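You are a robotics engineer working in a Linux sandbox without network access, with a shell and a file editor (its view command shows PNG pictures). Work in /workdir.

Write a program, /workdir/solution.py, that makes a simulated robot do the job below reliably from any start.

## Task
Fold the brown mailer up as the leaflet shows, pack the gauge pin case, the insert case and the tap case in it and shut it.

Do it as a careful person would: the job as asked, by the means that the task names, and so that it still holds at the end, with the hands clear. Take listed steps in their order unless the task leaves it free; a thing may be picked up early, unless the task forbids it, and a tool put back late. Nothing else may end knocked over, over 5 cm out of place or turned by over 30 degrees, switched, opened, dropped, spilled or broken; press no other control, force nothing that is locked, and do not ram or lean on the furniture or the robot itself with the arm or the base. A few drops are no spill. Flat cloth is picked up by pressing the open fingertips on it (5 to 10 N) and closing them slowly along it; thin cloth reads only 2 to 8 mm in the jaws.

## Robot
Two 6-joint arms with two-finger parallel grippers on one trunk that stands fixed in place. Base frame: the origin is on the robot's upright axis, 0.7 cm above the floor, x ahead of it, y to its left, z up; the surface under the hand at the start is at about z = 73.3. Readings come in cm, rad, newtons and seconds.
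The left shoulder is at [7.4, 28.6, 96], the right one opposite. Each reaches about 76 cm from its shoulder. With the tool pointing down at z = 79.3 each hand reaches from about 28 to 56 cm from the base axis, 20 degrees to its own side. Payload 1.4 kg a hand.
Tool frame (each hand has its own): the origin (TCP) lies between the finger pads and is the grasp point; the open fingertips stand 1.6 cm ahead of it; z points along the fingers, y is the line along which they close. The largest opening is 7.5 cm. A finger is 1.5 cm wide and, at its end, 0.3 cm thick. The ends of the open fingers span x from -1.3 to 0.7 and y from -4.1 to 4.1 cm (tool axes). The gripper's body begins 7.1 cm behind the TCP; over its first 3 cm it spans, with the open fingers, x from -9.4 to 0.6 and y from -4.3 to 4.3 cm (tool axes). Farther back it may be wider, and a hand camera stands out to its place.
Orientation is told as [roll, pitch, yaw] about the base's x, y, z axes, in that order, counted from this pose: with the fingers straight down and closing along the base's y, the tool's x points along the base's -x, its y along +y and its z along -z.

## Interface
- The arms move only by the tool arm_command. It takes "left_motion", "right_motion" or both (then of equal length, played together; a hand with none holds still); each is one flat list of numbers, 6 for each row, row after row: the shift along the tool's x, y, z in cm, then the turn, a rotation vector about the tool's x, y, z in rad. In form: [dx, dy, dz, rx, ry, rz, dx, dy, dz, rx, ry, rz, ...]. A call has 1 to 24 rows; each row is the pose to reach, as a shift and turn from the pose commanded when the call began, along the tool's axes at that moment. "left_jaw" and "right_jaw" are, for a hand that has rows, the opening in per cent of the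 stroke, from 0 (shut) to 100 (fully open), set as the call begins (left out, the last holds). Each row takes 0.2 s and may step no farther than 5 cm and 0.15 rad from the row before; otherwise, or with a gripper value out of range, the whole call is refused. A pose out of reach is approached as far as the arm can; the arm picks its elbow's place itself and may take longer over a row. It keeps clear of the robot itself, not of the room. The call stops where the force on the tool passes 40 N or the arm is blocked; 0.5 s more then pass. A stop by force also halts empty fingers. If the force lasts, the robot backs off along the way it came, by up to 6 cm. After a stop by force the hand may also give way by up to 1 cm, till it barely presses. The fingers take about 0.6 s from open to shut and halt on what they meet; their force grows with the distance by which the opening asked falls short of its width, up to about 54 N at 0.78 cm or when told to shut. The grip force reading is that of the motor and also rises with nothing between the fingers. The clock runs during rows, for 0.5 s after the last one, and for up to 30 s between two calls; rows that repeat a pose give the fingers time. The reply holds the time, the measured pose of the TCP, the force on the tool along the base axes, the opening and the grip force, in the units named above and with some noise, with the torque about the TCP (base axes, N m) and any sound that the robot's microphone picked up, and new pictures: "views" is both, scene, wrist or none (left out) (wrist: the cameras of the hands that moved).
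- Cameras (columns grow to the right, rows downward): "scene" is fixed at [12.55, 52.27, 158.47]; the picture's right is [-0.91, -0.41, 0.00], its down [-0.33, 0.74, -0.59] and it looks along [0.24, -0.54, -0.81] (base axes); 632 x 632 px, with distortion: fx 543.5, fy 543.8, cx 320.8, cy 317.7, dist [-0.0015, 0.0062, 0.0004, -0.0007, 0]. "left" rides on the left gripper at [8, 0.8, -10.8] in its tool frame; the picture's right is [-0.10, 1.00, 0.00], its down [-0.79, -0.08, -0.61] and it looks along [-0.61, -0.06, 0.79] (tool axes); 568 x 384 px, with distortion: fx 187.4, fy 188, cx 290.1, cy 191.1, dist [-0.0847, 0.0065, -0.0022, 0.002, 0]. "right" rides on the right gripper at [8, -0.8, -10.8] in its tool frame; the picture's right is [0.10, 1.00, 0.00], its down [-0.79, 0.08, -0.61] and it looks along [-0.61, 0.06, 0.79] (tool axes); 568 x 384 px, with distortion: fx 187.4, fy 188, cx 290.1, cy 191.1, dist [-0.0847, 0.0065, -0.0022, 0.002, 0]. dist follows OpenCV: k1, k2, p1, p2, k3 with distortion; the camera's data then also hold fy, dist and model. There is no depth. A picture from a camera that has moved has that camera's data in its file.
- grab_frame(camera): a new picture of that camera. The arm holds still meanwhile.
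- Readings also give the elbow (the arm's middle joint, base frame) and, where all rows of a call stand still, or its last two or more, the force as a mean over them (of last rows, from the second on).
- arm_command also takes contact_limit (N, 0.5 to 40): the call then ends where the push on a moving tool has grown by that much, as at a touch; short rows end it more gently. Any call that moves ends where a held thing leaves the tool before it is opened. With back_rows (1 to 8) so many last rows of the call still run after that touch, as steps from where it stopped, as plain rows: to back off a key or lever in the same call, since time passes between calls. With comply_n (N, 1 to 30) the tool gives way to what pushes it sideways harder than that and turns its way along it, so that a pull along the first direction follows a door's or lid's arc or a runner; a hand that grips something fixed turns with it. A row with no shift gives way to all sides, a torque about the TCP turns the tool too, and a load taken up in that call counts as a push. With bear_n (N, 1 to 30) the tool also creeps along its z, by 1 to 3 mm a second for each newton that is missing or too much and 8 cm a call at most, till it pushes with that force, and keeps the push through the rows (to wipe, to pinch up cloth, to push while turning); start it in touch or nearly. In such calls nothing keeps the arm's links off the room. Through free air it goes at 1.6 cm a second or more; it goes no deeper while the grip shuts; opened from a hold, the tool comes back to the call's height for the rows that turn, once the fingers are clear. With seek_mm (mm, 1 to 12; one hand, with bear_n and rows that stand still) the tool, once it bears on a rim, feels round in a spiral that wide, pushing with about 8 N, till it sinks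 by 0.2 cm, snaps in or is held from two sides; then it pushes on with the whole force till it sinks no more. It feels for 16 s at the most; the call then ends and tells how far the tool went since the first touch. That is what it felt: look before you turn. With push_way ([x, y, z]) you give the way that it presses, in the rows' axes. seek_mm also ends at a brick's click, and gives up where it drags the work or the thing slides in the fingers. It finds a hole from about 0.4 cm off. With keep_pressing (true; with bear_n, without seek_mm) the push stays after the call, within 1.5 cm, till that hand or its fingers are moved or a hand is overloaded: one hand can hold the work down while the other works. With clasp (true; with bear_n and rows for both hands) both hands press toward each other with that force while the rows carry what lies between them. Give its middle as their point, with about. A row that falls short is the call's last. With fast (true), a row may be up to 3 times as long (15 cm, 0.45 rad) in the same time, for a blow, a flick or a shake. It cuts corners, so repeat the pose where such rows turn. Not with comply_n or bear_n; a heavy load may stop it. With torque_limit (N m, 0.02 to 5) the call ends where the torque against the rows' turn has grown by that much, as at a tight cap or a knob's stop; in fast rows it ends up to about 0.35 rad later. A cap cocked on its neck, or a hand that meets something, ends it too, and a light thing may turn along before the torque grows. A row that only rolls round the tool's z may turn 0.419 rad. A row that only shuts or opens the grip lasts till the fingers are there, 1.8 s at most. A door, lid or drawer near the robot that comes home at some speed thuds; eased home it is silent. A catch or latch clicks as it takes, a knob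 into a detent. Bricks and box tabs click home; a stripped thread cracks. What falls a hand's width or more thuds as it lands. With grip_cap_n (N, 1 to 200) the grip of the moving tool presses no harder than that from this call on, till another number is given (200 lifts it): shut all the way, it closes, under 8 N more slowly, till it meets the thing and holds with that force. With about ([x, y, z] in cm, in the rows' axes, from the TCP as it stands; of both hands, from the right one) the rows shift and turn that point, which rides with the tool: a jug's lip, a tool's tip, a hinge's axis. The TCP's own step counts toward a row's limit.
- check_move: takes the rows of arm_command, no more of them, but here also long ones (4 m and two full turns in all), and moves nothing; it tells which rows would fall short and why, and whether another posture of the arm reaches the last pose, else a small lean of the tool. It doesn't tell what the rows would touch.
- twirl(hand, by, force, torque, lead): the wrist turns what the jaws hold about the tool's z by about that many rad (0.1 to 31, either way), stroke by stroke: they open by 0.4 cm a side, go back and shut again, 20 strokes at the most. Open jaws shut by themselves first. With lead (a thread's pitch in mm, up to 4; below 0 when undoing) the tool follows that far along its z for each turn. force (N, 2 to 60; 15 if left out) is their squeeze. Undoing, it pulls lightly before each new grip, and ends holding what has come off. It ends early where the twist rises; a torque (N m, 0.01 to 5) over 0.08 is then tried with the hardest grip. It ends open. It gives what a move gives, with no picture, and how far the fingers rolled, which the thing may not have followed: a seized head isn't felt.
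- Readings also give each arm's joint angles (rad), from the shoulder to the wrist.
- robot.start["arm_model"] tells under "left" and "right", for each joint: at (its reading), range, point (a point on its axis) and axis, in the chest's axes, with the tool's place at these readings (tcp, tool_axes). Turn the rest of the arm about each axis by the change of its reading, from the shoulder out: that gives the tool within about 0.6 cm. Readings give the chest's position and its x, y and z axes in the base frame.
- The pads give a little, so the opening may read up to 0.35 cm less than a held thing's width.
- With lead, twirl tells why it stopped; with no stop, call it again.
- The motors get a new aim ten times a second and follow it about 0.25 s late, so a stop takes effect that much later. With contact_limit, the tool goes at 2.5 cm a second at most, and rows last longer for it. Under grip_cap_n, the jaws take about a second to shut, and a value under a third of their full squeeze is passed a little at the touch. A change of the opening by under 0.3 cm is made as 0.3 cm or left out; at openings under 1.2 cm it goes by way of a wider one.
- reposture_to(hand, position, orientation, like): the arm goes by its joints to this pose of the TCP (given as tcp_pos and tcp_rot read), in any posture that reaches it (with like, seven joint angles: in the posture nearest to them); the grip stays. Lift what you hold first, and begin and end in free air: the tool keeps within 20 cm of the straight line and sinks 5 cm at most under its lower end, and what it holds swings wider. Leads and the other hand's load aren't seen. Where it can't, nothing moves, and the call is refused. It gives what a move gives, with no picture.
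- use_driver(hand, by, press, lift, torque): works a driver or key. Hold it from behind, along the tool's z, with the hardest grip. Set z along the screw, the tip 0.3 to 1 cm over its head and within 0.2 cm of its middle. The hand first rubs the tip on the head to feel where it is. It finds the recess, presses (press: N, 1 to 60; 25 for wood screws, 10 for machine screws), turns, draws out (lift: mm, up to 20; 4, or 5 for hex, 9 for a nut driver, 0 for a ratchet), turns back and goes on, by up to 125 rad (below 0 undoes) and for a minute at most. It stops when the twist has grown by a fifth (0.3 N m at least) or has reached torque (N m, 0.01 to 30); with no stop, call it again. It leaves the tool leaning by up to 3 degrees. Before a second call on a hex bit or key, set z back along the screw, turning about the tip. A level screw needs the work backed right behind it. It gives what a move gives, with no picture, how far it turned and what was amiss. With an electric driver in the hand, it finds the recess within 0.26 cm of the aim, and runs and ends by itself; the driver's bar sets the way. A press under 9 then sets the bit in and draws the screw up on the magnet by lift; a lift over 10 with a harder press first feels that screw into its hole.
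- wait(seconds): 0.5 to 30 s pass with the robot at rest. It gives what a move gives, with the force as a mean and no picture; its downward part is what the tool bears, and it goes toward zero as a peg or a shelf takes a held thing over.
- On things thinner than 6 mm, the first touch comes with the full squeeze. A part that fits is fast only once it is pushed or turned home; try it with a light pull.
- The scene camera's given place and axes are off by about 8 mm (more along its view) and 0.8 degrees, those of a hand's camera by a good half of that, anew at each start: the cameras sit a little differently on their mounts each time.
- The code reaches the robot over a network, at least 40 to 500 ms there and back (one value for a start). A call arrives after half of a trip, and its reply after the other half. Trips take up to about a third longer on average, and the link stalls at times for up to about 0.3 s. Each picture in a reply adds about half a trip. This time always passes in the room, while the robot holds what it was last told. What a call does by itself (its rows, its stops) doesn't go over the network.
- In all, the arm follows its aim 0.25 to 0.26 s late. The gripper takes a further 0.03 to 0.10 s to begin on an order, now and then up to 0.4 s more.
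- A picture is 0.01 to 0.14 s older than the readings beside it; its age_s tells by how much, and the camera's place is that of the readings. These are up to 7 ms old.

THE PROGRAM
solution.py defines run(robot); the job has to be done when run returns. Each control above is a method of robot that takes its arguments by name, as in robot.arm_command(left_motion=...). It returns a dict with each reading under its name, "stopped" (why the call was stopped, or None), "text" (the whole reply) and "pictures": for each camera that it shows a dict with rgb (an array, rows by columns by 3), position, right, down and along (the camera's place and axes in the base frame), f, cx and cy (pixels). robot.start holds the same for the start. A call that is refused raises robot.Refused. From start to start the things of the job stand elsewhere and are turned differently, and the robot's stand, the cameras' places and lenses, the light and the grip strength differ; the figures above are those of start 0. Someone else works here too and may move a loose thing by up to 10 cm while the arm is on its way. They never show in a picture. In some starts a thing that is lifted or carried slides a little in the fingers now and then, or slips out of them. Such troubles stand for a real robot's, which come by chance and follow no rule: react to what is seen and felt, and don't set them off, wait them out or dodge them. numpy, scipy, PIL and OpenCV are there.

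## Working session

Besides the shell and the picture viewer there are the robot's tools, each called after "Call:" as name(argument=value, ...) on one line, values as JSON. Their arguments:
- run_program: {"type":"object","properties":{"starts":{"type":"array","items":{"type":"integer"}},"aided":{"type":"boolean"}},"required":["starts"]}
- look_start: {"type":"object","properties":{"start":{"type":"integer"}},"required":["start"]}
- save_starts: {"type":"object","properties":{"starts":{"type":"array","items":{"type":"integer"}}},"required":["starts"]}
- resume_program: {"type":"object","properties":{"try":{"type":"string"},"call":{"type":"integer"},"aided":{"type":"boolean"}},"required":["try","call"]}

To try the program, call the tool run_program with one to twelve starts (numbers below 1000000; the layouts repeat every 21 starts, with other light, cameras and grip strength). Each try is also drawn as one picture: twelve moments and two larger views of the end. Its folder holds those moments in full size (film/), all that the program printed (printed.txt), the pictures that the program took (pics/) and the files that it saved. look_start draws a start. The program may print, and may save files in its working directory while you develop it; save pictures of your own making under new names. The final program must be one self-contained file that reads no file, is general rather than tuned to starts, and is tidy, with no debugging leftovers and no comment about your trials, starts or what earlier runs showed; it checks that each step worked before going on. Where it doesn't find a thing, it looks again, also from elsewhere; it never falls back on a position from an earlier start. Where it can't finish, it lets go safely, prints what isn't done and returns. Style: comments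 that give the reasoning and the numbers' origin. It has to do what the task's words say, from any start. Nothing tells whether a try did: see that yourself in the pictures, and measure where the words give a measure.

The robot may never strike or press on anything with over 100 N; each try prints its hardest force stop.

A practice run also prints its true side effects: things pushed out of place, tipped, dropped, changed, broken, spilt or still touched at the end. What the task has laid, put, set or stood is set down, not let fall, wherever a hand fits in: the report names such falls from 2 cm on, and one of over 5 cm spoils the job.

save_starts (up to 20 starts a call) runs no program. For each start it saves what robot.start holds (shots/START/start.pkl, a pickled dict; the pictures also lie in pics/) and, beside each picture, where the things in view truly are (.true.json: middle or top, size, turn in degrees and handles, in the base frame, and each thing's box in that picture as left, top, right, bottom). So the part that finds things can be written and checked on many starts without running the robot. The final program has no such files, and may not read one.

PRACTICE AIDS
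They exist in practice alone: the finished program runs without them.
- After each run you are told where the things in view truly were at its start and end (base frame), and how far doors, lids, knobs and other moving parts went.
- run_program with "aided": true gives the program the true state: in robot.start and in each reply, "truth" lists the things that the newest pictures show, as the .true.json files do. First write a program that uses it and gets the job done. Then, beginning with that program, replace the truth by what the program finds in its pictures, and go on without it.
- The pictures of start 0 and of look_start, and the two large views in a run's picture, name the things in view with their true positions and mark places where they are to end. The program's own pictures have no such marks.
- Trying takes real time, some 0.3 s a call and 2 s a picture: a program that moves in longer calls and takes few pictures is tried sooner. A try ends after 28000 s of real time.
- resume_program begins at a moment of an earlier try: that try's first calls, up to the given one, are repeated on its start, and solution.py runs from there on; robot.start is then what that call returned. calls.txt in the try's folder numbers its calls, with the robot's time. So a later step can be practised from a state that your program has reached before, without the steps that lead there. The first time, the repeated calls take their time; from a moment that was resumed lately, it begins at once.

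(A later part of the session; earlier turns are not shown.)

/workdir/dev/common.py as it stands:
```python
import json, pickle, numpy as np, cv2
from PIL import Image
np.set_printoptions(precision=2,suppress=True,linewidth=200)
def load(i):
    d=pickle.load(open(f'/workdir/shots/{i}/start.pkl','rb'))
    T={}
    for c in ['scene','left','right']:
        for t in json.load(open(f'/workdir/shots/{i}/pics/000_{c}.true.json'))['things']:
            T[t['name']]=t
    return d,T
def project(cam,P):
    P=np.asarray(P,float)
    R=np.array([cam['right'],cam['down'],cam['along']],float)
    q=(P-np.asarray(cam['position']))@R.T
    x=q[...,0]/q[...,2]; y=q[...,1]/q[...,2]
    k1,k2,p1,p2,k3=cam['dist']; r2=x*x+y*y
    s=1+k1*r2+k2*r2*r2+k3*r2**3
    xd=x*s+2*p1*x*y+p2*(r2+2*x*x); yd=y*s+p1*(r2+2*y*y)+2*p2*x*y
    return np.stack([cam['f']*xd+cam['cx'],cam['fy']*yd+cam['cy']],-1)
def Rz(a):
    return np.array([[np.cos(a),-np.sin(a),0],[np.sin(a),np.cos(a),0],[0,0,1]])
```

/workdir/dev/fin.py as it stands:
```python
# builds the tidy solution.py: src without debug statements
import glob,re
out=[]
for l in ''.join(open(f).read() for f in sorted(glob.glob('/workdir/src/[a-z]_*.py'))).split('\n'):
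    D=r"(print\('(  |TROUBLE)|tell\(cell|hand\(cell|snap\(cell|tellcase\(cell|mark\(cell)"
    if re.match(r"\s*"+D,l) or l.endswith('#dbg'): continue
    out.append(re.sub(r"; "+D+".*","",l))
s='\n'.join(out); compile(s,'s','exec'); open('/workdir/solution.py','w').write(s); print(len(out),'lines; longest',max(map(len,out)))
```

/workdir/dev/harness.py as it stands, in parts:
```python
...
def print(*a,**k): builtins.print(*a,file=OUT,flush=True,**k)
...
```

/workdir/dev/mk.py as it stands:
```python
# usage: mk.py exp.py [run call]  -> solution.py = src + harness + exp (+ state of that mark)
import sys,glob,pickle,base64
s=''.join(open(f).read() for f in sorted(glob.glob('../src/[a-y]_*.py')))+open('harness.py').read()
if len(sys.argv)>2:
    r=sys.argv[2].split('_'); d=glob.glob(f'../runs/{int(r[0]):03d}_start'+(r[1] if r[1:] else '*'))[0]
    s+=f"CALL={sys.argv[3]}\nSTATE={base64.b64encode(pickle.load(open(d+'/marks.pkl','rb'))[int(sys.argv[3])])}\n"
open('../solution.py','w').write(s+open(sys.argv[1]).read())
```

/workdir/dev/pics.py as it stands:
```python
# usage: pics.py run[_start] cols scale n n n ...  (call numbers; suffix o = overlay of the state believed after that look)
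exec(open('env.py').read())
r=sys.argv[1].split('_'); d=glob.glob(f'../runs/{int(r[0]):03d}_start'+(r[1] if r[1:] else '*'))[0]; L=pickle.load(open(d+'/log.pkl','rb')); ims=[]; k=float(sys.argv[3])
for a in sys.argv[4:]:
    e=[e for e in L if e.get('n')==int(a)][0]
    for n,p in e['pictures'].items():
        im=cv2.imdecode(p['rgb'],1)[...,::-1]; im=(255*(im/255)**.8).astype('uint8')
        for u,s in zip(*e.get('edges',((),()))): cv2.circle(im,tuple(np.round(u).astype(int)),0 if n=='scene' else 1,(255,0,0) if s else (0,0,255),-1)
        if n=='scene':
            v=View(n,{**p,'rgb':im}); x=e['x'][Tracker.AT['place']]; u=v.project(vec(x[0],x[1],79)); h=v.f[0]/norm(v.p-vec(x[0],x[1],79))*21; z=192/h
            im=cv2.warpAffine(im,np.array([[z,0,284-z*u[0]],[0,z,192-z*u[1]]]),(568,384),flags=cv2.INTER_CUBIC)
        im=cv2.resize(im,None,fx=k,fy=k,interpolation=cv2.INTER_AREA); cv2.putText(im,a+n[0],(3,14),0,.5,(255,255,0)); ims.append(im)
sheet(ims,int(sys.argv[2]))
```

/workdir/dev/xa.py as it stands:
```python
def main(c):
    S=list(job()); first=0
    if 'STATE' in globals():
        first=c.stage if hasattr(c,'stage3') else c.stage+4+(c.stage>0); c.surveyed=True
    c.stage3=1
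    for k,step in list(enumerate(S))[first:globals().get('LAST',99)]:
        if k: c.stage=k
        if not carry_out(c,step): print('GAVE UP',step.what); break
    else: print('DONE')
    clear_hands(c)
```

```bash
cd /workdir/dev; python3 mk.py xa.py; cat harness.py | head -80; cat b.sh
```

```text
import pickle,builtins,base64,traceback,zlib,time
np.set_printoptions(precision=2,suppress=True,linewidth=200)
OUT=open('out.txt','w')
def print(*a,**k): builtins.print(*a,file=OUT,flush=True,**k)
def short(n): return ''.join(w[0] for w in n.split()).upper() if n!='lid' else 'LID'
class Spy:
    def __init__(s,r): s.r=r; s.start=r.start; s.Refused=r.Refused; s.log=[dict(r.start)]; s.n=globals().get('CALL',0); s.cell=None; s.marks={}; s.T={}; s.eat(r.start)
    def eat(s,d):
        for t in d.get('truth') or []: s.T[t['name'].replace('brown mailer ','')]=dict(t,n=s.n)
    def __getattr__(s,name):
        def f(**k):
            d=getattr(s.r,name)(**k); s.n+=1; s.eat(d); e=dict(d); e['n']=s.n; e['k']=k; e['told']={h:tuple(a.told[:2]) for h,a in s.cell.arms.items()}
            if name=='grab_frame': e={**{a:b for a,b in s.cell.reply.items() if a!='pictures'},**e}; e['x']=s.cell.tracker.x.copy(); e['P']=s.cell.tracker.P.astype(float)
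            e['pictures']={n:{**p,'rgb':cv2.imencode('.jpg',p['rgb'][...,::-1],[1,96,cv2.IMWRITE_JPEG_SAMPLING_FACTOR,cv2.IMWRITE_JPEG_SAMPLING_FACTOR_444])[1]} for n,p in (d.get('pictures') or {}).items()}
            s.log.append(e)
            odd=[l for l in d['text'].split('\n') if l and not l.startswith(('left_','right_','left j','right j','time','chest','stop','gripper_'))]
            if name=='arm_command' and (odd or d['stopped']): print('  !!',s.n,d['stopped'],*[o[:200] for o in odd])
            return d
        return f
import sys,types
sys.modules['solmod']=types.ModuleType('solmod'); Case.__module__='solmod'; sys.modules['solmod'].Case=Case
def mark(c,name):
    r,rep=c.robot,c.reply; r.marks[r.n]=zlib.compress(pickle.dumps(dict(arms={h:{k:(tuple(v) if isinstance(v,Pose) else v) for k,v in a.__dict__.items()} for h,a in c.arms.items()},
        tr={k:v for k,v in c.tracker.__dict__.items() if k not in('mailer','bench')},bench=c.bench.__dict__,cell={k:v for k,v in c.__dict__.items() if k not in('robot','reply','arms','tracker','bench')})))
    print('== MARK',r.n,name,'t',rep['time_s'],'cpu',round(time.process_time()))
def restore(c,blob):
    S=pickle.loads(zlib.decompress(blob))
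    for h,a in S['arms'].items(): c.arms[h].__dict__.update({k:(Pose(*v) if isinstance(v,tuple) else v) for k,v in a.items()})
    c.tracker.__dict__.update(S['tr']); c.bench.__dict__.update(S['bench']); c.__dict__.update(S['cell']); c.tracker.refresh()
def tell(c,tag=''):
    T=c.robot.T; m=T.get('brown mailer',{}); M=c.mailer
    print('  >>',c.robot.n,tag,M.p.round(1),round(np.degrees(M.place[2])),'|',*m.get('centre',[]),m.get('yaw'),m.get('tilt'),' '.join(f"{short(n)}={M.angles[n]:.0f}/{T.get(n,{}).get('now',np.nan):.0f}"+('?' if T.get(n,{}).get('n',-9)<c.robot.n-3 else '') for n in CREASES if abs(T.get(n,{}).get('now',0))>=3 or abs(M.angles[n])>=3))
def hand(c,h,tag=''):
    M=c.mailer; p=c.pose(h); g=c.arms[h].goal
    print('   ',c.robot.n,h[0],tag,'at',((p.p-M.p)@M.R).round(1),'err',((p.p-g.p)@M.R).round(1),np.degrees(turn_of(p.R@g.R.T)@M.R).round(0),'F',(c.arms[h].force@M.R).round(0),'T',(np.array(c.reply[h+'_torque'])@M.R*100).round(0),'w',c.arms[h].opening)
def tellcase(c,n):
    t=c.robot.T.get(n,{}); k=c.cases[n]; M=c.mailer; m=c.robot.T.get('brown mailer',{})
    loc=lambda p,o,y:((np.array(p)-o)@turn(np.radians(y)*UP)).round(1)
    print('  cs',c.robot.n,n[:5],f'{getattr(c,"cmatch",0):.2f}',k.p[:2].round(1),round(np.degrees(k.yaw))%180,'|',t.get('centre'),t.get('yaw',0)%180,t.get('tilt'),*([loc(k.p,M.p,np.degrees(M.place[2])),loc(t['centre'],m['centre'],m['yaw'])] if t and m and in_box(M,k.p) else []))
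def snap(c,tag='',*cams):
    if globals().get('SNAP'): c.views(*(cams or ['scene'])); tell(c,tag)
def run(robot):
    global CELL
    spy=Spy(robot); CELL=c=spy.cell=Cell(spy)
    if 'STATE' in globals(): restore(c,base64.b64decode(STATE)); c.take(robot.start)
    try: main(c); mark(c,'end')
    except Exception: print(*[l for l in traceback.format_exc().split("\n") if l.strip()[:1] not in "~^"][-7:],sep="\n")
    finally: pickle.dump(spy.log,open('log.pkl','wb')); pickle.dump(spy.marks,open('marks.pkl','wb'))
_fit=Tracker.fit
def _spyfit(t,views,*a,**k):
    r=_fit(t,views,*a,**k)
    for v in views:
        if hasattr(v,'entry'): e=visible_edges(t.mailer,v); v.entry['edges']=(e.uv.astype(np.float32),e.silhouette)
    return r
Tracker.fit=_spyfit
_views=Cell.views
def _spyviews(c,*a):
    V=_views(c,*a)
    for v,e in zip(V,c.robot.log[-len(V):]): v.entry=e
    return V
Cell.views=_spyviews

def tellin(c,tag=''):
    T=c.robot.T; m=T.get('brown mailer')
    if not m: return print('  in',c.robot.n,tag,*[f'{n[:3]} {k.p[:2].round(1)} {(np.degrees(k.yaw)+45)%180-45:.0f}' for n,k in c.inside.items()])
    print('  in',c.robot.n,tag,*[f"{n[:3]} {((np.array(T[n]['centre'])-m['centre'])@turn(np.radians(m['yaw'])*UP))[:2].round(1)} {(T[n]['yaw']-m['yaw']+45)%180-45:.0f}"+'?'*(T[n]['n']<c.robot.n-3)+(f" ({c.inside[n].p[:2].round(1)} {(np.degrees(c.inside[n].yaw)+45)%180-45:.0f})" if n in c.inside else '') for n in CASES if n in T])
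# b.sh run : only what is out of the ordinary
for d in ../runs/$(printf %03d $1)_start${2:-*}; do printf "## ${d#../runs/} "; awk '/^== MARK/{w=$4;for(i=5;i<=NF-4;i++)w=w" "$i; gsub(/fold the |lock the |the | case| pin/,"",w); if(w==p||seen[w]++)printf "AGAIN %s:%s | ",$3,w; p=w; k=$3; next} /^  (drag|carry|fetch|shove|nudge|pick)/{n[$1]++;next} /^  !!/{if($0!~/click, click$/)printf "\n%s",substr($0,1,90);next} /^TROUBLE/{sub(/TROUBLE [0-9]+ ..carry_out., /,"");gsub(/\x27/,"");printf " <%s ",$0;next} /^DONE/{printf " DONE ";next} /^[A-Za-z]/{printf "\n  (%s) %s",k,substr($0,1,150)} /^  File/{print} END{for(i in n)printf " %s %s",i,n[i]; print ""}' $d/out.txt; done
```

Call:
run_program(starts=[223,227,219], aided=true)

```text
start 223: the program ran to its end; ended at 1524 s after 885 calls; force stops 0; side effects: none; picture: runs/070_start223/film.png
truly, at the start (base frame, cm): brown mailer middle [26.9, -3.8, 73.8], turned -104.0 degrees; gauge pin case middle [28.2, -38.1, 74.5], turned -34.0 degrees; brown mailer inside top [27.2, -3.9, 73.9], turned -104.0 degrees; insert case middle [31.1, 24.7, 74.4], turned 56.0 degrees; tap case middle [40.4, -43.2, 74.4], turned -41.0 degrees; brown mailer left outer wall middle [29.9, 8.5, 73.8], turned to -0.0 degrees (shut 90.0, open 0.0); brown mailer front wall middle [18.8, -1.8, 73.8], turned to 0.0 degrees (shut 90.0, open 0.0); brown mailer left front ear middle [21.8, 9.6, 73.8], turned to -0.0 degrees (shut 90.0, open 0.0); brown mailer left wall top middle [30.7, 11.7, 73.8], turned to 0.0 degrees (shut 90.0, open 0.0); brown mailer back wall middle [34.9, -5.8, 73.8], turned to -0.0 degrees (shut 90.0, open 0.0); brown mailer left back ear middle [37.6, 5.7, 73.8], turned to 0.0 degrees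 (shut 90.0, open 0.0); brown mailer left inner wall middle [31.5, 14.8, 73.8], turned to 0.0 degrees (shut 90.0, open 0.0); brown mailer right inner wall middle [22.2, -22.4, 73.8], turned to 0.0 degrees (shut 90.0, open 0.0); brown mailer right wall top middle [23.0, -19.4, 73.8], turned to 0.0 degrees (shut 90.0, open 0.0); brown mailer right back ear middle [31.9, -17.3, 73.8], turned to 0.0 degrees (shut 90.0, open 0.0); brown mailer right outer wall middle [23.8, -16.2, 73.8], turned to -0.0 degrees (shut 90.0, open 0.0)
truly, at the end (base frame, cm): brown mailer left wall top middle [33.8, 15.8, 79.6], turned to 84.9 degrees (shut 90.0, open 0.0); brown mailer left lid wing middle [34.5, 15.2, 77.2], turned to 91.7 degrees (shut 90.0, open 0.0); brown mailer left inner wall middle [34.1, 15.5, 76.8], turned to 94.4 degrees (shut 90.0, open 0.0); brown mailer left outer wall middle [33.6, 16.1, 76.7], turned to 89.5 degrees (shut 90.0, open 0.0); brown mailer lid middle [40.1, 8.6, 79.3], turned to 91.5 degrees (shut 90.0, open 0.0); brown mailer back wall middle [44.1, 12.1, 76.7], turned to 91.1 degrees (shut 90.0, open 0.0); brown mailer front wall middle [36.0, 5.0, 76.6], turned to 89.4 degrees (shut 90.0, open 0.0); brown mailer right wall top middle [46.3, 1.4, 79.6], turned to 87.7 degrees (shut 90.0, open 0.0); brown mailer right inner wall middle [46.0, 1.7, 76.7], turned to 91.6 degrees (shut 90.0, open 0.0); brown mailer right outer wall middle [46.5, 1.2, 76.7], turned to 89.5 degrees (shut 90.0, open 0.0); leaflet middle [76.3, -8.3, 86.9], turned -74.0 degrees
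truly, parts that move: brown mailer left outer wall turns from 90 (shut) to 0 (open) degrees: -0 at the start, -0 to 90.4 on the way, 89.5 at the end; brown mailer front wall turns from 90 (shut) to 0 (open) degrees: 0 at the start, 0 to 150.2 on the way, 89.4 at the end; brown mailer left front ear turns from 90 (shut) to 0 (open) degrees: -0 at the start, -35.9 to 143.5 on the way, 89.5 at the end; brown mailer left wall top turns from 90 (shut) to 0 (open) degrees: 0 at the start, 0 to 99.1 on the way, 84.9 at the end; brown mailer back wall turns from 90 (shut) to 0 (open) degrees: -0 at the start, -0 to 149.7 on the way, 91.1 at the end; brown mailer left back ear turns from 90 (shut) to 0 (open) degrees: 0 at the start, -17.8 to 147.7 on the way, 89.5 at the end; brown mailer left inner wall turns from 90 (shut) to 0 (open) degrees: 0 at the start, 0 to 96.8 on the way, 94.4 at the end; brown mailer right inner wall turns from 90 (shut) to 0 (open) degrees: 0 at the start, 0 to 94 on the way, 91.6 at the end

start 227: the program ran to its end; ended at 715 s after 432 calls; force stops 0; side effects: none; picture: runs/070_start227/film.png
truly, at the start (base frame, cm): brown mailer middle [38.8, 23.7, 73.4], turned -129.0 degrees; gauge pin case middle [40.0, -12.1, 74.1], turned -105.0 degrees; brown mailer inside top [39.1, 23.4, 73.5], turned -129.0 degrees; insert case middle [34.5, 47.2, 74.0], turned 14.0 degrees; tap case middle [31.8, -28.4, 74.0], turned -100.0 degrees; brown mailer front wall middle [32.4, 28.9, 73.4], turned to 0.0 degrees (shut 90.0, open 0.0); brown mailer right front ear middle [24.9, 19.7, 73.4], turned to -0.0 degrees (shut 90.0, open 0.0); brown mailer right outer wall middle [30.7, 13.8, 73.4], turned to -0.0 degrees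 (shut 90.0, open 0.0); brown mailer left front ear middle [40.0, 38.0, 73.4], turned to -0.0 degrees (shut 90.0, open 0.0); brown mailer right wall top middle [28.6, 11.3, 73.4], turned to 0.0 degrees (shut 90.0, open 0.0); brown mailer right inner wall middle [26.6, 8.9, 73.4], turned to 0.0 degrees (shut 90.0, open 0.0); brown mailer left outer wall middle [46.8, 33.6, 73.4], turned to -0.0 degrees (shut 90.0, open 0.0); brown mailer back wall middle [45.2, 18.4, 73.4], turned to -0.0 degrees (shut 90.0, open 0.0); brown mailer right back ear middle [37.6, 9.3, 73.4], turned to 0.0 degrees (shut 90.0, open 0.0); brown mailer left wall top middle [48.9, 36.1, 73.4], turned to 0.0 degrees (shut 90.0, open 0.0); brown mailer left back ear middle [52.6, 27.7, 73.4], turned to 0.0 degrees (shut 90.0, open 0.0)
truly, at the end (base frame, cm): brown mailer middle [44.3, 3.2, 73.4], turned -89.0 degrees; gauge pin case middle [41.5, -43.8, 74.1], turned 158.0 degrees; brown mailer inside top [44.7, 3.2, 73.5], turned -89.0 degrees; insert case middle [34.5, 47.2, 74.0], turned 14.0 degrees; tap case middle [31.8, -28.4, 74.0], turned -100.0 degrees; brown mailer left lid wing middle [52.0, 14.2, 84.2], turned to 0.5 degrees (shut 90.0, open 0.0); brown mailer left front ear middle [40.2, 12.6, 76.7], turned to 91.4 degrees (shut 90.0, open 0.0); brown mailer right front ear middle [37.7, -8.7, 75.9], turned to -13.6 degrees (shut 90.0, open 0.0); brown mailer right lid wing middle [52.6, -7.4, 84.1], turned to -6.9 degrees (shut 90.0, open 0.0); brown mailer right inner wall middle [44.6, -15.9, 73.4], turned to -0.0 degrees (shut 90.0, open 0.0); brown mailer left wall top middle [44.0, 19.2, 73.4], turned to 0.0 degrees (shut 90.0, open 0.0); brown mailer left inner wall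 middle [43.9, 22.4, 73.4], turned to -0.0 degrees (shut 90.0, open 0.0); brown mailer right wall top middle [44.5, -12.8, 73.4], turned to 0.0 degrees (shut 90.0, open 0.0); brown mailer tuck flap middle [54.0, 3.4, 91.7], turned to 0.0 degrees (shut 90.0, open 0.0); brown mailer left outer wall middle [44.0, 16.0, 73.4], turned to 0.0 degrees (shut 90.0, open 0.0); brown mailer right outer wall middle [44.5, -9.5, 73.4], turned to 0.0 degrees (shut 90.0, open 0.0)
truly, parts that move: brown mailer front wall turns from 90 (shut) to 0 (open) degrees: 0 at the start, 0 to 152.3 on the way, 73.3 at the end; brown mailer right front ear turns from 90 (shut) to 0 (open) degrees: -0 at the start, -44 to -0 on the way, -13.6 at the end; brown mailer right outer wall turns from 90 (shut) to 0 (open) degrees: -0 at the start, -0 to 0.9 on the way, 0 at the end; brown mailer left front ear turns from 90 (shut) to 0 (open) degrees: -0 at the start, -44 to 153 on the way, 91.4 at the end; brown mailer right wall top turns from 90 (shut) to 0 (open) degrees: 0 at the start, 0 to 0 on the way, 0 at the end; brown mailer right inner wall turns from 90 (shut) to 0 (open) degrees: 0 at the start, 0 to 0 on the way, -0 at the end; brown mailer left outer wall turns from 90 (shut) to 0 (open) degrees: -0 at the start, -0 to 0.8 on the way, 0 at the end; brown mailer back wall turns from 90 (shut) to 0 (open) degrees: -0 at the start, -0.2 to 148 on the way, 77.2 at the end

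start 219: the program ran to its end; ended at 1729 s after 928 calls; force stops 0; side effects: none; picture: runs/070_start219/film.png
truly, at the start (base frame, cm): brown mailer middle [35.7, -3.8, 73.9], turned -139.0 degrees; gauge pin case middle [27.0, -37.4, 74.6], turned -74.0 degrees; brown mailer inside top [36.0, -4.1, 74.1], turned -139.0 degrees; insert case middle [43.9, 30.7, 74.6], turned -101.0 degrees; tap case middle [43.0, -36.8, 74.6], turned 102.0 degrees; brown mailer front wall middle [30.3, 2.5, 73.9], turned to 0.0 degrees (shut 90.0, open 0.0); brown mailer right front ear middle [21.4, -5.4, 73.9], turned to -0.0 degrees (shut 90.0, open 0.0); brown mailer left front ear middle [39.4, 10.1, 73.9], turned to -0.0 degrees (shut 90.0, open 0.0); brown mailer right back ear middle [32.1, -17.7, 73.9], turned to 0.0 degrees (shut 90.0, open 0.0); brown mailer right lid wing middle [38.3, -23.4, 73.9], turned to 0.0 degrees (shut 90.0, open 0.0); brown mailer right outer wall middle [26.0, -12.1, 73.9], turned to -0.0 degrees (shut 90.0, open 0.0); brown mailer left outer wall middle [45.4, 4.5, 73.9], turned to -0.0 degrees (shut 90.0, open 0.0); brown mailer right inner wall middle [21.2, -16.3, 73.9], turned to 0.0 degrees (shut 90.0, open 0.0); brown mailer right wall top middle [23.6, -14.2, 73.9], turned to 0.0 degrees (shut 90.0, open 0.0); brown mailer left wall top middle [47.8, 6.6, 73.9], turned to 0.0 degrees (shut 90.0, open 0.0); brown mailer back wall middle [41.1, -10.1, 73.9], turned to -0.0 degrees (shut 90.0, open 0.0)
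truly, at the end (base frame, cm): brown mailer left wall top middle [31.1, 8.8, 79.8], turned to 83.1 degrees (shut 90.0, open 0.0); brown mailer right wall top middle [35.6, -9.7, 79.7], turned to 90.0 degrees (shut 90.0, open 0.0); brown mailer left lid wing middle [31.4, 8.0, 77.4], turned to 92.4 degrees (shut 90.0, open 0.0); brown mailer left outer wall middle [31.0, 9.2, 76.8], turned to 89.6 degrees (shut 90.0, open 0.0); brown mailer left inner wall middle [31.2, 8.5, 76.9], turned to 96.1 degrees (shut 90.0, open 0.0); brown mailer right outer wall middle [35.6, -10.0, 76.8], turned to 89.5 degrees (shut 90.0, open 0.0); brown mailer right lid wing middle [35.4, -8.9, 77.4], turned to 88.9 degrees (shut 90.0, open 0.0); brown mailer right inner wall middle [35.5, -9.3, 76.9], turned to 89.3 degrees (shut 90.0, open 0.0); brown mailer lid middle [33.4, -0.4, 79.5], turned to 91.2 degrees (shut 90.0, open 0.0); brown mailer back wall middle [38.5, 0.8, 76.8], turned to 91.3 degrees (shut 90.0, open 0.0); brown mailer front wall middle [28.0, -1.7, 76.8], turned to 89.1 degrees (shut 90.0, open 0.0); leaflet middle [75.6, -22.0, 87.0], turned -117.0 degrees
truly, parts that move: brown mailer front wall turns from 90 (shut) to 0 (open) degrees: 0 at the start, 0 to 152.8 on the way, 89.1 at the end; brown mailer right front ear turns from 90 (shut) to 0 (open) degrees: -0 at the start, -24.5 to 156.1 on the way, 89.5 at the end; brown mailer left front ear turns from 90 (shut) to 0 (open) degrees: -0 at the start, -46.2 to 152.4 on the way, 89.5 at the end; brown mailer right back ear turns from 90 (shut) to 0 (open) degrees: 0 at the start, -26.8 to 151 on the way, 89.5 at the end; brown mailer right lid wing turns from 90 (shut) to 0 (open) degrees: 0 at the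 start, -17.8 to 156.2 on the way, 88.9 at the end; brown mailer right outer wall turns from 90 (shut) to 0 (open) degrees: -0 at the start, -0 to 90.5 on the way, 89.5 at the end; brown mailer left outer wall turns from 90 (shut) to 0 (open) degrees: -0 at the start, -0 to 90.4 on the way, 89.6 at the end; brown mailer right inner wall turns from 90 (shut) to 0 (open) degrees: 0 at the start, 0 to 89.3 on the way, 89.3 at the end
```

```bash
cd /workdir/dev; python3 fin.py; sh b.sh 70 | cut -c1-260; grep -v "^ \|^==\|^TROUBLE" ../runs/070_*/out.txt
```

```text
2580 lines; longest 137
## 070_start219 
  (203) fold the left front ear: the right hand has missed the card <fold_ear, take_hold, pinch] 
  (203) fold the left front ear: the right hand has missed the card <fold_ear, take_hold, pinch]  DONE  carry 7 drag 1 pick 6
## 070_start223 
  !! 653 stopped in row 5 (right hand): the held thing left the tool; the commanded pose i
  (622) pack the tap case: the right hand was stopped <pack, put_in, pick_up, follow] AGAIN 718:pack gauge |  DONE  carry 7 drag 1 pick 6 shove 1
## 070_start227 AGAIN 86:pry front wall up | 
  (255) fold the left back ear: the right hand has missed the card <fold_ear, take_hold, pinch] 
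  (255) fold the left back ear: the right hand has missed the card <fold_ear, take_hold, pinch] 
  (255) fold the left back ear: the right hand has missed the card <fold_ear, take_hold, pinch] 
  (255) fold the left back ear: the right hand has missed the card <fold_ear, take_hold, pinch] 
  (255) fold the left back ear: the right hand has missed the card <fold_ear, take_hold, pinch] 
  (255) fold the left back ear: the right hand has missed the card <fold_ear, take_hold, pinch] 
  (255) fold the left back ear: the right hand has missed the card <fold_ear, take_hold, pinch] 
  (255) fold the left back ear: the right hand has missed the card <fold_ear, take_hold, pinch] 
  (255) GAVE UP fold the left back ear carry 3 drag 1 pick 1
../runs/070_start219/out.txt:fold the left front ear: the right hand has missed the card
../runs/070_start219/out.txt:fold the left front ear: the right hand has missed the card
../runs/070_start219/out.txt:DONE
../runs/070_start223/out.txt:pack the tap case: the right hand was stopped
../runs/070_start223/out.txt:DONE
../runs/070_start227/out.txt:fold the left back ear: the right hand has missed the card
../runs/070_start227/out.txt:fold the left back ear: the right hand has missed the card
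../runs/070_start227/out.txt:fold the left back ear: the right hand has missed the card
../runs/070_start227/out.txt:fold the left back ear: the right hand has missed the card
../runs/070_start227/out.txt:fold the left back ear: the right hand has missed the card
../runs/070_start227/out.txt:fold the left back ear: the right hand has missed the card
../runs/070_start227/out.txt:fold the left back ear: the right hand has missed the card
../runs/070_start227/out.txt:fold the left back ear: the right hand has missed the card
../runs/070_start227/out.txt:GAVE UP fold the left back ear
```

```bash
cd /workdir/dev; cat dbg.py | head -30; cat > pin.py <<'EOF'
import pickle,sys
for r in sys.argv[1:]:
    a,b=r.split('_'); L=pickle.load(open(f'../runs/{int(a):03d}_start{b}/log.pkl','rb'))
    print(r)
    for i,e in enumerate(L[1:-1],1):
        if e['k'].get('grip_cap_n')==200:
            h='left' if 'left_motion' in e['k'] else 'right'
            print('  ',e['n'],h[0],e['k'].get(h+'_jaw'),'before',L[i-1].get(h+'_gripper_width'),'w',e[h+'_gripper_width'],'F',e[h+'_grasp_force'],'dt',round(e['time_s']-L[i-1]['time_s'],1),'next',L[i+1].get(h+'_gripper_width'),L[i+1].get(h+'_grasp_force'))
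EOF
python3 pin.py 70_227 70_219; awk '/MARK 255/{f=1} f' ../runs/070_start227/out.txt | cut -c1-220 | head -12
```

```text
# exec'd: gives c restored from a dry or real run's mark: D=folder, K=mark
exec(open('env.py').read())
from common import load
_o=os.getcwd(); os.chdir('/workdir/tmp'); exec(open('/workdir/dev/harness.py').read()); os.chdir(_o); del print
def state(D,K=None):
    if not D.startswith('d'): r=D.split('_'); D=glob.glob(f'../runs/{int(r[0]):03d}_start'+(r[1] if r[1:] else '*'))[0]
    else: D='../tmp/'+D
    class R: start=load(3)[0]
    c=Cell(R); M=pickle.load(open(D+'/marks.pkl','rb')); restore(c,M[K or max(M)]); return c
def why(c,side,keys,first=FINGER_BEADS):
    q,room=joints_for(side,*stacked(keys))
    print(' room',room, 'ease',ease(c,side,*stacked(keys)))
    for sp,k,qq in zip(swept(side,keys),keys,q):
        s=sp[first:]; D=np.c_[k.mailer.distance(s[:,:3]),s[:,2]-c.bench.z]-s[:,3:]; i,j=np.unravel_index(D.argmin(),D.shape)
        print('  ',np.degrees(qq).round(),round(D.min(),1),i+first,(NAMES+['bench'])[j],'chest',chest_gap(sp).round(1),'leaf',gap_between(sp,c.obstacles['leaflet']).round(1),'other',gap_between(sp,c.beads(OTHER[side])).round(1))
70_227
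   100 l 0.0 before 2.09 w 0.27 F 57.3 dt 1.7 next 0.27 56.8
   123 l 0.0 before 2.55 w 0.27 F 57.2 dt 1.7 next 0.27 57.0
   143 l 0.0 before 2.55 w 0.23 F 56.8 dt 1.7 next 0.23 56.6
   166 r 0.0 before 3.5 w 0.19 F 56.7 dt 1.7 next 0.19 56.8
   211 l 0.0 before 2.66 w 0.27 F 56.3 dt 1.7 next 0.27 56.9
   230 r 0.0 before 2.77 w 0.27 F 56.9 dt 1.7 next 0.27 56.8
   268 l 0.0 before 2.62 w 0.27 F 57.4 dt 1.8 next 0.27 56.8
   288 r 0.0 before 2.66 w 0.0 F 43.4 dt 1.7 next 0.0 44.0
   308 r 0.0 before 2.58 w 0.0 F 44.1 dt 1.7 next 0.0 43.6
   324 r 0.0 before 2.58 w 0.0 F 43.8 dt 1.7 next 0.0 43.9
   346 r 0.0 before 2.58 w 0.0 F 43.5 dt 1.7 next 0.0 43.8
   366 r 0.0 before 2.58 w 0.0 F 43.6 dt 1.7 next 0.0 43.8
   386 r 0.0 before 2.58 w 0.0 F 43.7 dt 1.7 next 0.0 43.3
   406 r 0.0 before 2.58 w 0.0 F 43.7 dt 1.8 next 0.0 43.6
   426 r 0.0 before 2.58 w 0.0 F 43.7 dt 1.7 next 0.0 43.3
70_219
   113 r 0.0 before 2.0 w 0.26 F 50.8 dt 1.7 next 0.26 51.2
   138 l 0.0 before 2.6 w 0.25 F 51.1 dt 1.8 next 0.25 51.2
   160 l 0.0 before 2.65 w 0.25 F 51.5 dt 1.8 next 0.25 51.3
   187 r 0.0 before 3.46 w 0.2 F 50.9 dt 1.8 next 0.22 51.1
   215 r 0.0 before 2.62 w 0.25 F 50.6 dt 1.8 next 0.25 50.7
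   236 r 0.0 before 2.65 w 0.0 F 34.0 dt 1.8 next 0.0 34.3
   253 r 0.0 before 2.57 w 0.0 F 39.7 dt 1.8 next 0.0 39.3
   290 r 0.0 before 2.6 w 0.26 F 50.9 dt 1.9 next 0.26 50.7
   333 r 0.0 before 2.56 w 0.26 F 51.6 dt 1.9 next 0.26 51.0
   371 l 0.0 before 2.6 w 0.26 F 51.0 dt 1.8 next 0.26 50.7
   413 l 0.0 before 2.56 w 0.25 F 51.2 dt 1.7 next 0.25 51.0
   429 l 0.0 before 2.54 w 0.24 F 50.9 dt 1.8 next 0.24 51.0
   469 r 0.0 before 2.59 w 0.26 F 51.1 dt 1.8 next 0.26 50.9
   509 r 0.0 before 2.56 w 0.26 F 51.2 dt 1.7 next 0.26 51.0
   532 l 0.0 before 0.0 w 0.0 F 39.0 dt 5.7 next 0.0 39.4
   533 l None before 0.0 w 0.0 F 39.4 dt 1.6 next 4.55 0.3
   534 l 60.0 before 0.0 w 4.55 F 0.3 dt 4.4 next 3.12 0.6
   535 l 40.0 before 4.55 w 3.12 F 0.6 dt 2.1 next 1.86 22.4
   536 l 21.333333333333332 before 3.12 w 1.86 F 22.4 dt 1.8 next 1.36 44.7
   537 l 10.0 before 1.86 w 1.36 F 44.7 dt 3.9 next 2.36 0.1
   538 l 32.0 before 1.36 w 2.36 F 0.1 dt 2.0 next 2.96 0.0
   539 l 40.0 before 2.36 w 2.96 F 0.0 dt 2.9 next 2.96 0.0
   558 l 0.0 before 2.56 w 0.25 F 51.4 dt 1.7 next 0.25 50.7
   576 r 0.0 before 0.0 w 0.0 F 40.3 dt 5.6 next 0.0 39.0
   577 r None before 0.0 w 0.0 F 39.0 dt 1.6 next 4.54 0.6
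   578 r 60.0 before 0.0 w 4.54 F 0.6 dt 4.3 next 2.82 1.2
   579 r 40.0 before 4.54 w 2.82 F 1.2 dt 2.1 next 1.79 14.3
   580 r 21.333333333333332 before 2.82 w 1.79 F 14.3 dt 1.8 next 1.42 51.6
   581 r 10.0 before 1.79 w 1.42 F 51.6 dt 4.0 next 2.41 0.1
   582 r 32.0 before 1.42 w 2.41 F 0.1 dt 1.9 next 3.01 0.0
   583 r 40.0 before 2.41 w 3.01 F 0.0 dt 3.0 next 3.01 0.0
   648 l 0.0 before 2.65 w 0.26 F 50.7 dt 1.8 next 0.26 50.9
   703 r 0.0 before 2.76 w 0.26 F 51.2 dt 1.7 next 0.26 51.4
   768 r 0.0 before 2.56 w 0.26 F 51.1 dt 1.7 next 0.26 50.5
   789 l 0.0 before 3.18 w 0.22 F 51.6 dt 1.7 next 0.22 51.1
   811 l 0.0 before 2.62 w 0.25 F 51.3 dt 1.7 next 0.25 51.7
   834 r 0.0 before 3.16 w 0.22 F 51.1 dt 1.8 next 0.22 51.1
   858 l 0.0 before 2.54 w 0.24 F 50.7 dt 1.8 next 0.24 50.8
   874 r 0.0 before 3.01 w 0.22 F 51.1 dt 1.8 next 0.2 51.5
   910 r 79.6 before 5.98 w 5.98 F 0.1 dt 2.4 next 5.68 0.2
   911 r 76.0 before 5.98 w 5.68 F 0.2 dt 2.4 next 5.38 0.0
   912 r 72.0 before 5.68 w 5.38 F 0.0 dt 2.4 next 5.08 0.8
   913 r 67.73333333333333 before 5.38 w 5.08 F 0.8 dt 2.1 next 4.5 0.9
   914 r 60.0 before 5.08 w 4.5 F 0.9 dt 1.8 next 3.88 1.7
   915 r 51.46666666666667 before 4.5 w 3.88 F 1.7 dt 3.4 next 3.82 0.0
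   916 r 51.46666666666667 before 3.88 w 3.82 F 0.0 dt 3.7 next 4.19 1.8
   917 r 56.0 before 3.82 w 4.19 F 1.8 dt 2.8 next 4.91 1.2
   918 r 65.33333333333334 before 4.19 w 4.91 F 1.2 dt 2.5 next 5.83 0.7
   919 r 77.33333333333333 before 4.91 w 5.83 F 0.7 dt 2.2 next 7.03 0.1
   920 r 93.33333333333333 before 5.83 w 7.03 F 0.1 dt 1.9 next 7.03 0.0
== MARK 255 fold the left front ear t 463.7 cpu 37
  carry left {'lift': 0, 'slant': 75, 'along': -4, 'camera': -1} [ 44.     0.   -90.01] goal [ 44.     0.   -90.01]
    269 l carried at [  4.2 -10.    3.7] err [-0.2  0.3  0.4] [1. 0. 0.] F [-5. -5.  4.] T [ 3. -9. -7.] w 0.27
  >> 275 carried 0.32 [45.1  0.3 73.4] -87 | 43.9 1.3 73.4 -88.0 0 FW=89/87 BW=83/78 RFE=-24/-14 RBE=-11/-10? RLW=-5/-7? LFE=88/92 LBE=-14/-13
  ear left {'wall': 'back', 'side': 'left', 'camera': 1, 'roll': 0, 'held': Grasp(panel='front wall', along=5.0, slant=60, camera=1)}
fold the left back ear: the right hand has missed the card
TROUBLE 13 ['carry_out', 'fold_ear', 'take_hold', 'pinch']
  >> 296 recovered 0.38 [46.7  2.6 73.3] -85 | 45.3 3.4 73.4 -86.0 0 FW=89/76? BW=82/78? RFE=-24/-14 RBE=-11/-10? RLW=-5/-7 LFE=88/91 LBE=-14/-13
  ear left {'wall': 'back', 'side': 'left', 'camera': 1, 'roll': 0, 'held': Grasp(panel='front wall', along=5.0, slant=60, camera=1)}
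fold the left back ear: the right hand has missed the card
TROUBLE 13 ['carry_out', 'fold_ear', 'take_hold', 'pinch']
  >> 316 recovered 0.37 [46.6  2.6 73.3] -85 | 45.2 3.4 73.4 -86.0 0 FW=89/75? BW=82/78? RFE=-24/-14 RBE=-11/-10? RLW=-5/-7 LFE=88/91 LBE=-13/-13
```

```bash
cd /workdir/dev; cut -c1-200 ../runs/070_start227/out.txt | grep -v "^TROUBLE\|missed\|^  ear" | sed -n 1,60p; awk '/MARK 203/{f=1} f' ../runs/070_start219/out.txt | cut -c1-200 | grep -v "^TROUBLE" | head -18; python3 pics.py 70_227 3 0.75 273 274 275 314 315 316
```

```text
  round 0.91
  round 0.88
  round 0.9
  round 0.92
  round 0.91
  >> 21 survey [39.6 23.1 73.2] -131 | 38.8 23.7 73.4 -129.0 0 
  edge 22.0 0.15 leaflet 68.0
  cs 21 gauge 0.43 [ 40.  -12.9] 73 | [40.0, -12.1, 74.1] 75.0 0
  cs 21 inser 0.43 [36.  46.6] 13 | [34.5, 47.2, 74.0] 14.0 0
  cs 21 tap c 0.43 [ 31.5 -29.4] 78 | [31.8, -28.4, 74.0] 80.0 0
== MARK 21 find the mailer t 38.1 cpu 4
  drag [  39.64   23.07 -130.62] [  40.     24.   -170.01] goal [  40.     24.   -170.01]
  >> 33 dragged 0.87 [40.  23.2 73.3] -160 | 39.2 23.8 73.4 -158.0 0 
  pry left {'lean': 12, 'along': 5, 'camera': 1}
    45 l press at [ 5.4 -8.2  0.2] err [ 0.4 -0.3  0. ] [-1. -1.  0.] F [ 1.  3. 23.] T [-45.   9.  12.] w 7.49
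    46 l squeeze 11.9 at [ 5.3 -8.2  0.2] err [ 0.3 -0.3  0.1] [-1. -1. -0.] F [ 2. -0. 23.] T [56. 16.  6.] w 6.69
    47 l roll at [ 5.4 -8.1  0.3] err [ 0.4 -0.2  0. ] [-0. -1. -0.] F [ 1. -4. 25.] T [114.  12.  -2.] w 6.69
    48 l roll at [ 5.3 -8.1  0.5] err [ 0.3 -0.2  0. ] [-0. -2. -0.] F [ 2. -4. 25.] T [112.  20.  12.] w 6.65
    49 l roll at [ 5.4 -8.   1.1] err [ 0.4 -0.2  0. ] [ 0. -1.  0.] F [ 1. -2. 24.] T [115.  14.   7.] w 6.57
    50 l roll at [ 5.5 -8.1  1.4] err [ 0.5 -0.5 -0.2] [-2. -2.  0.] F [-2. -1. 18.] T [44.  5.  4.] w 4.9
    51 l roll at [ 5.4 -7.3  1.2] err [ 0.4 -0.  -1. ] [ 0. -1. -0.] F [ 1. -3. 16.] T [12.  1. -3.] w 2.7
  >> 56 0.85 [39.9 23.2 73.2] -161 | 39.1 23.9 73.4 -159.0 0 FW=5/8
== MARK 56 pry the front wall up t 97.3 cpu 6
  cs 62 tap c 0.43 [ 31.2 -29.3] 81 | [31.8, -28.4, 74.0] 80.0 0
  >> 62 recovered 0.87 [40.  23.3 73.3] -161 | 39.1 23.9 73.4 -159.0 0 FW=6/8
  pry left {'lean': 12, 'along': 5, 'camera': 1}
    71 l press at [ 5.6 -8.1  0.2] err [ 0.6 -0.3  0.1] [-1. -1. -0.] F [-1. -2. 21.] T [63. 10.  1.] w 7.49
    72 l squeeze 12.7 at [ 5.6 -8.1  0.2] err [ 0.6 -0.2  0.1] [-0. -1. -0.] F [ 1. -2. 23.] T [71. 18. 10.] w 6.57
    73 l roll at [ 5.6 -8.   0.3] err [ 0.6 -0.2  0.1] [-0. -2. -0.] F [ 1. -2. 23.] T [101.  24.  -0.] w 6.57
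    74 l roll at [ 5.6 -8.1  0.6] err [ 0.6 -0.2  0.1] [-0. -2. -0.] F [ 1. -2. 22.] T [105.  18.   7.] w 6.54
    75 l roll at [ 5.5 -7.8  1.2] err [ 0.5 -0.   0.1] [-0. -1.  0.] F [ 0. -3. 23.] T [105.  19.  13.] w 6.46
    76 l roll at [ 5.7 -8.   1.6] err [ 0.7 -0.4 -0.1] [-2. -2.  0.] F [-1. -1. 19.] T [67.  4. 10.] w 5.4
    77 l roll at [ 5.6 -7.7  2. ] err [ 0.6 -0.4 -0.2] [-1. -2.  1.] F [ 1. -4. 19.] T [65. 13. 24.] w 5.36
    78 l roll at [ 5.6 -7.3  2.3] err [ 0.6 -0.3 -0.3] [-0. -1.  1.] F [-0. -5. 19.] T [51.  5. 13.] w 5.36
    79 l roll at [ 5.6 -6.8  2.6] err [ 0.6 -0.3 -0.4] [ 0. -2.  2.] F [ 1. -5. 19.] T [35. 15. 13.] w 5.36
    80 l roll at [ 5.7 -6.3  2.8] err [ 0.7 -0.3 -0.3] [ 0. -2.  1.] F [ 2. -6. 20.] T [24.  6. 18.] w 5.28
  >> 86 0.85 [40.1 23.1 73.3] -161 | 39.2 23.8 73.4 -159.0 0 FW=37/40
== MARK 86 pry the front wall up t 156.9 cpu 8
  fold left {'name': 'front wall', 'opening': 2.0, 'grasp': Grasp(panel='front wall', along=-5, slant=60, camera=1)}
    99 l in at [-4.9 -8.1  2. ] err [ 0.1  0.  -0. ] [ 0. -0. -1.] F [ 3. -0.  4.] T [ 7.  1. -9.] w 2.09
    103 l top at [-5.4 -2.   1.8] err [-0.4  0.4  0.3] [1. 0. 0.] F [-1. -2. 10.] T [ 23. -30.  20.] w 0.27
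  >> 110 0.86 [40.1 23.1 73.3] -161 | 39.2 23.7 73.4 -159.0 0 FW=88/88 RFE=-25/-23 LFE=-23/-23
== MARK 110 fold the front wall t 208.5 cpu 9
  carry left {'lift': 0, 'slant': 75, 'along': -4, 'camera': 1} [  40.     24.   -150.01] goal [  40.     24.   -150.01]
    124 l carried at [-3.1 -7.   3.4] err [0.1 0.1 0. ] [ 0. -0. -0.] F [-5.  3. -3.] T [  2.  -1. -11.] w 0.27
  >> 130 carried 0.86 [39.9 23.8 73.3] -150 | 39.0 24.5 73.4 -149.0 0 FW=87/87 RFE=-26/-23 LFE=-22/-23
  back right {'shift': 7, 'side': 'right', 'yielding': 30, 'tilt': 25, 'held': Grasp(panel='front wall', along=-3, slant=80, camera=1)}
    152 l tipped at [-7.1 -2.9  6. ] err [ 0.1  0.  -0.3] [-1. -1.  0.] F [-1.  1. -4.] T [-16.   4.   6.] w 0.23
  >> 155 hanging 50 [46.  21.6 80.6] -150 | 45.1 23.0 80.7 -148.0 32 FW=47/55 RFE=-27/-23 LFE=-22/-23
  >> 158 tipped 0.79 [45.9 22.1 80.6] -149 | 45.1 23.0 80.7 -148.0 32 FW=52/55 RFE=-26/-23 LFE=-22/-23
  >> 164 near 0.83 [45.9 22.1 80.7] -149 | 45.1 22.9 80.7 -148.0 32 FW=52/55 RFE=-26/-23 LFE=-22/-23
    165 r in at [12.5  9.   0.5] err [-0.   0.2  0.4] [-0.  0. -0.] F [6. 3. 1.] T [ 6. -4.  2.] w 3.5
    175 r top at [11.4  1.6 -3. ] err [-0.7 -1.   1. ] [-4.  1. -2.] F [1. 7. 5.] T [-57.   3. -31.] w 0.23
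  >> 182 0.85 [47.8 20.7 73.4] -158 | 46.9 21.6 73.4 -157.0 0 FW=83/84 BW=89/88 RFE=-26/-14 RBE=-12/-10 RLW=-8/-7 LFE=-22/-7? LBE=-14/-13
== MARK 182 fold the back wall t 320.5 cpu 16
  pick gauge pin case right {'slant': 20, 'flip': 3.141592653589793, 'tilt': 0, 'room': 2.6}
  cs 186 gauge 0.75 [ 39.8 -13.3] 73 | [40.0, -12.1, 74.1] 75.0 0
    193 r gripped 16.8 at [19.7 28.7  0.3] err [-0.3  0.1 -0. ] [-0.  0. -1.] F [-2. -0.  2.] T [ -7. -11.   2.] w 4.37
    197 r low at [31.8 58.1  3.2] err [ 0.2 -0.1 -0.3] [-1. -0. -1.] F [0. 0. 2.] T [-8. -6.  7.] w 4.37
    199 r down at [31.8 58.1  0.4] err [ 0.2 -0.   0.1] [ 0. -0. -0.] F [ 0. -1.  3.] T [-8.  1. -3.] w 4.37
== MARK 203 fold the back wall t 393.1 cpu 20
  carry right {'lift': 0, 'slant': 75, 'along': 4, 'camera': 1} [ 42.     0.   -90.01] goal [ 42.     0.   -90.01]
    216 r carried at [13.9 -4.2  3.3] err [-0.2  0.1 -0.1] [-0.  1. -1.] F [-3. -3. -1.] T [  8.   4. -12.] w 0.25
  >> 222 carried 0.34 [43.4 -0.4 73.6] -87 | 41.6 -1.4 73.9 -92.0 0 FW=83/82 BW=88/81 RFE=-22/-16 RBE=-11/-10 RLW=-6/-6 LFE=-23/-18 LBE=-14/-28?
  ear left {'wall': 'front', 'side': 'left', 'camera': 1, 'roll': 0.15, 'held': Grasp(panel='front wall', along=5.0, slant=60, camera=1)}
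fold the left front ear: the right hand has missed the card
  >> 244 recovered 0.34 [43.1 -0.4 73.6] -88 | 41.4 -1.4 73.9 -93.0 0 FW=83/80? BW=88/81? RFE=-22/-16 RBE=-10/-10 RLW=-5/-6 LFE=-21/-18 LBE=-13/-28?
  ear left {'wall': 'front', 'side': 'left', 'camera': 1, 'roll': 0.15, 'held': Grasp(panel='front wall', along=5.0, slant=60, camera=1)}
fold the left front ear: the right hand has missed the card
  >> 261 recovered 0.46 [42.9  2.2 73.7] -94 | 42.1 1.2 73.9 -96.0 0 FW=83/79? BW=87/80? RFE=-22/-16 RBE=-10/-10? RLW=-5/-6 LFE=-20/-18 LBE=-13/-28?
  pick insert case left {'slant': 20, 'flip': 0, 'tilt': 0, 'room': 2.6}
  cs 263 inser 0.74 [43.2 32.3] 82 | [43.9, 30.7, 74.6] 79.0 0
    270 l gripped 20.3 at [-29.9  -1.9   0.1] err [ 0.2 -0.1 -0.2] [ 0. -0. -0.] F [ 1. -1.  1.] T [-5.  2.  3.] w 3.97
    276 l low at [-42.6  -3.3   3.2] err [ 0.1 -0.4 -0.3] [-1. -0.  1.] F [0. 1. 0.] T [-3. -5. -1.] w 3.97
    278 l down at [-42.8  -3.    0.4] err [-0.1 -0.1  0.1] [-0.  0.  0.] F [1. 1. 1.] T [-10.  -7.   3.] w 3.97
  cs 281 inser 0.72 [43.5 45.5] 21 | [44.1, 43.6, 74.6] 21.0 0
  ear left {'wall': 'front', 'side': 'left', 'camera': 1, 'roll': 0, 'held': Grasp(panel='front wall', along=5.0, slant=45, camera=1)}
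    308 l over at [-6.9 -5.   2.9] err [-0.1  0.1 -0.2] [0. 0. 0.] F [-0.  4. -4.] T [-4. 14.  7.] w 5.29
```

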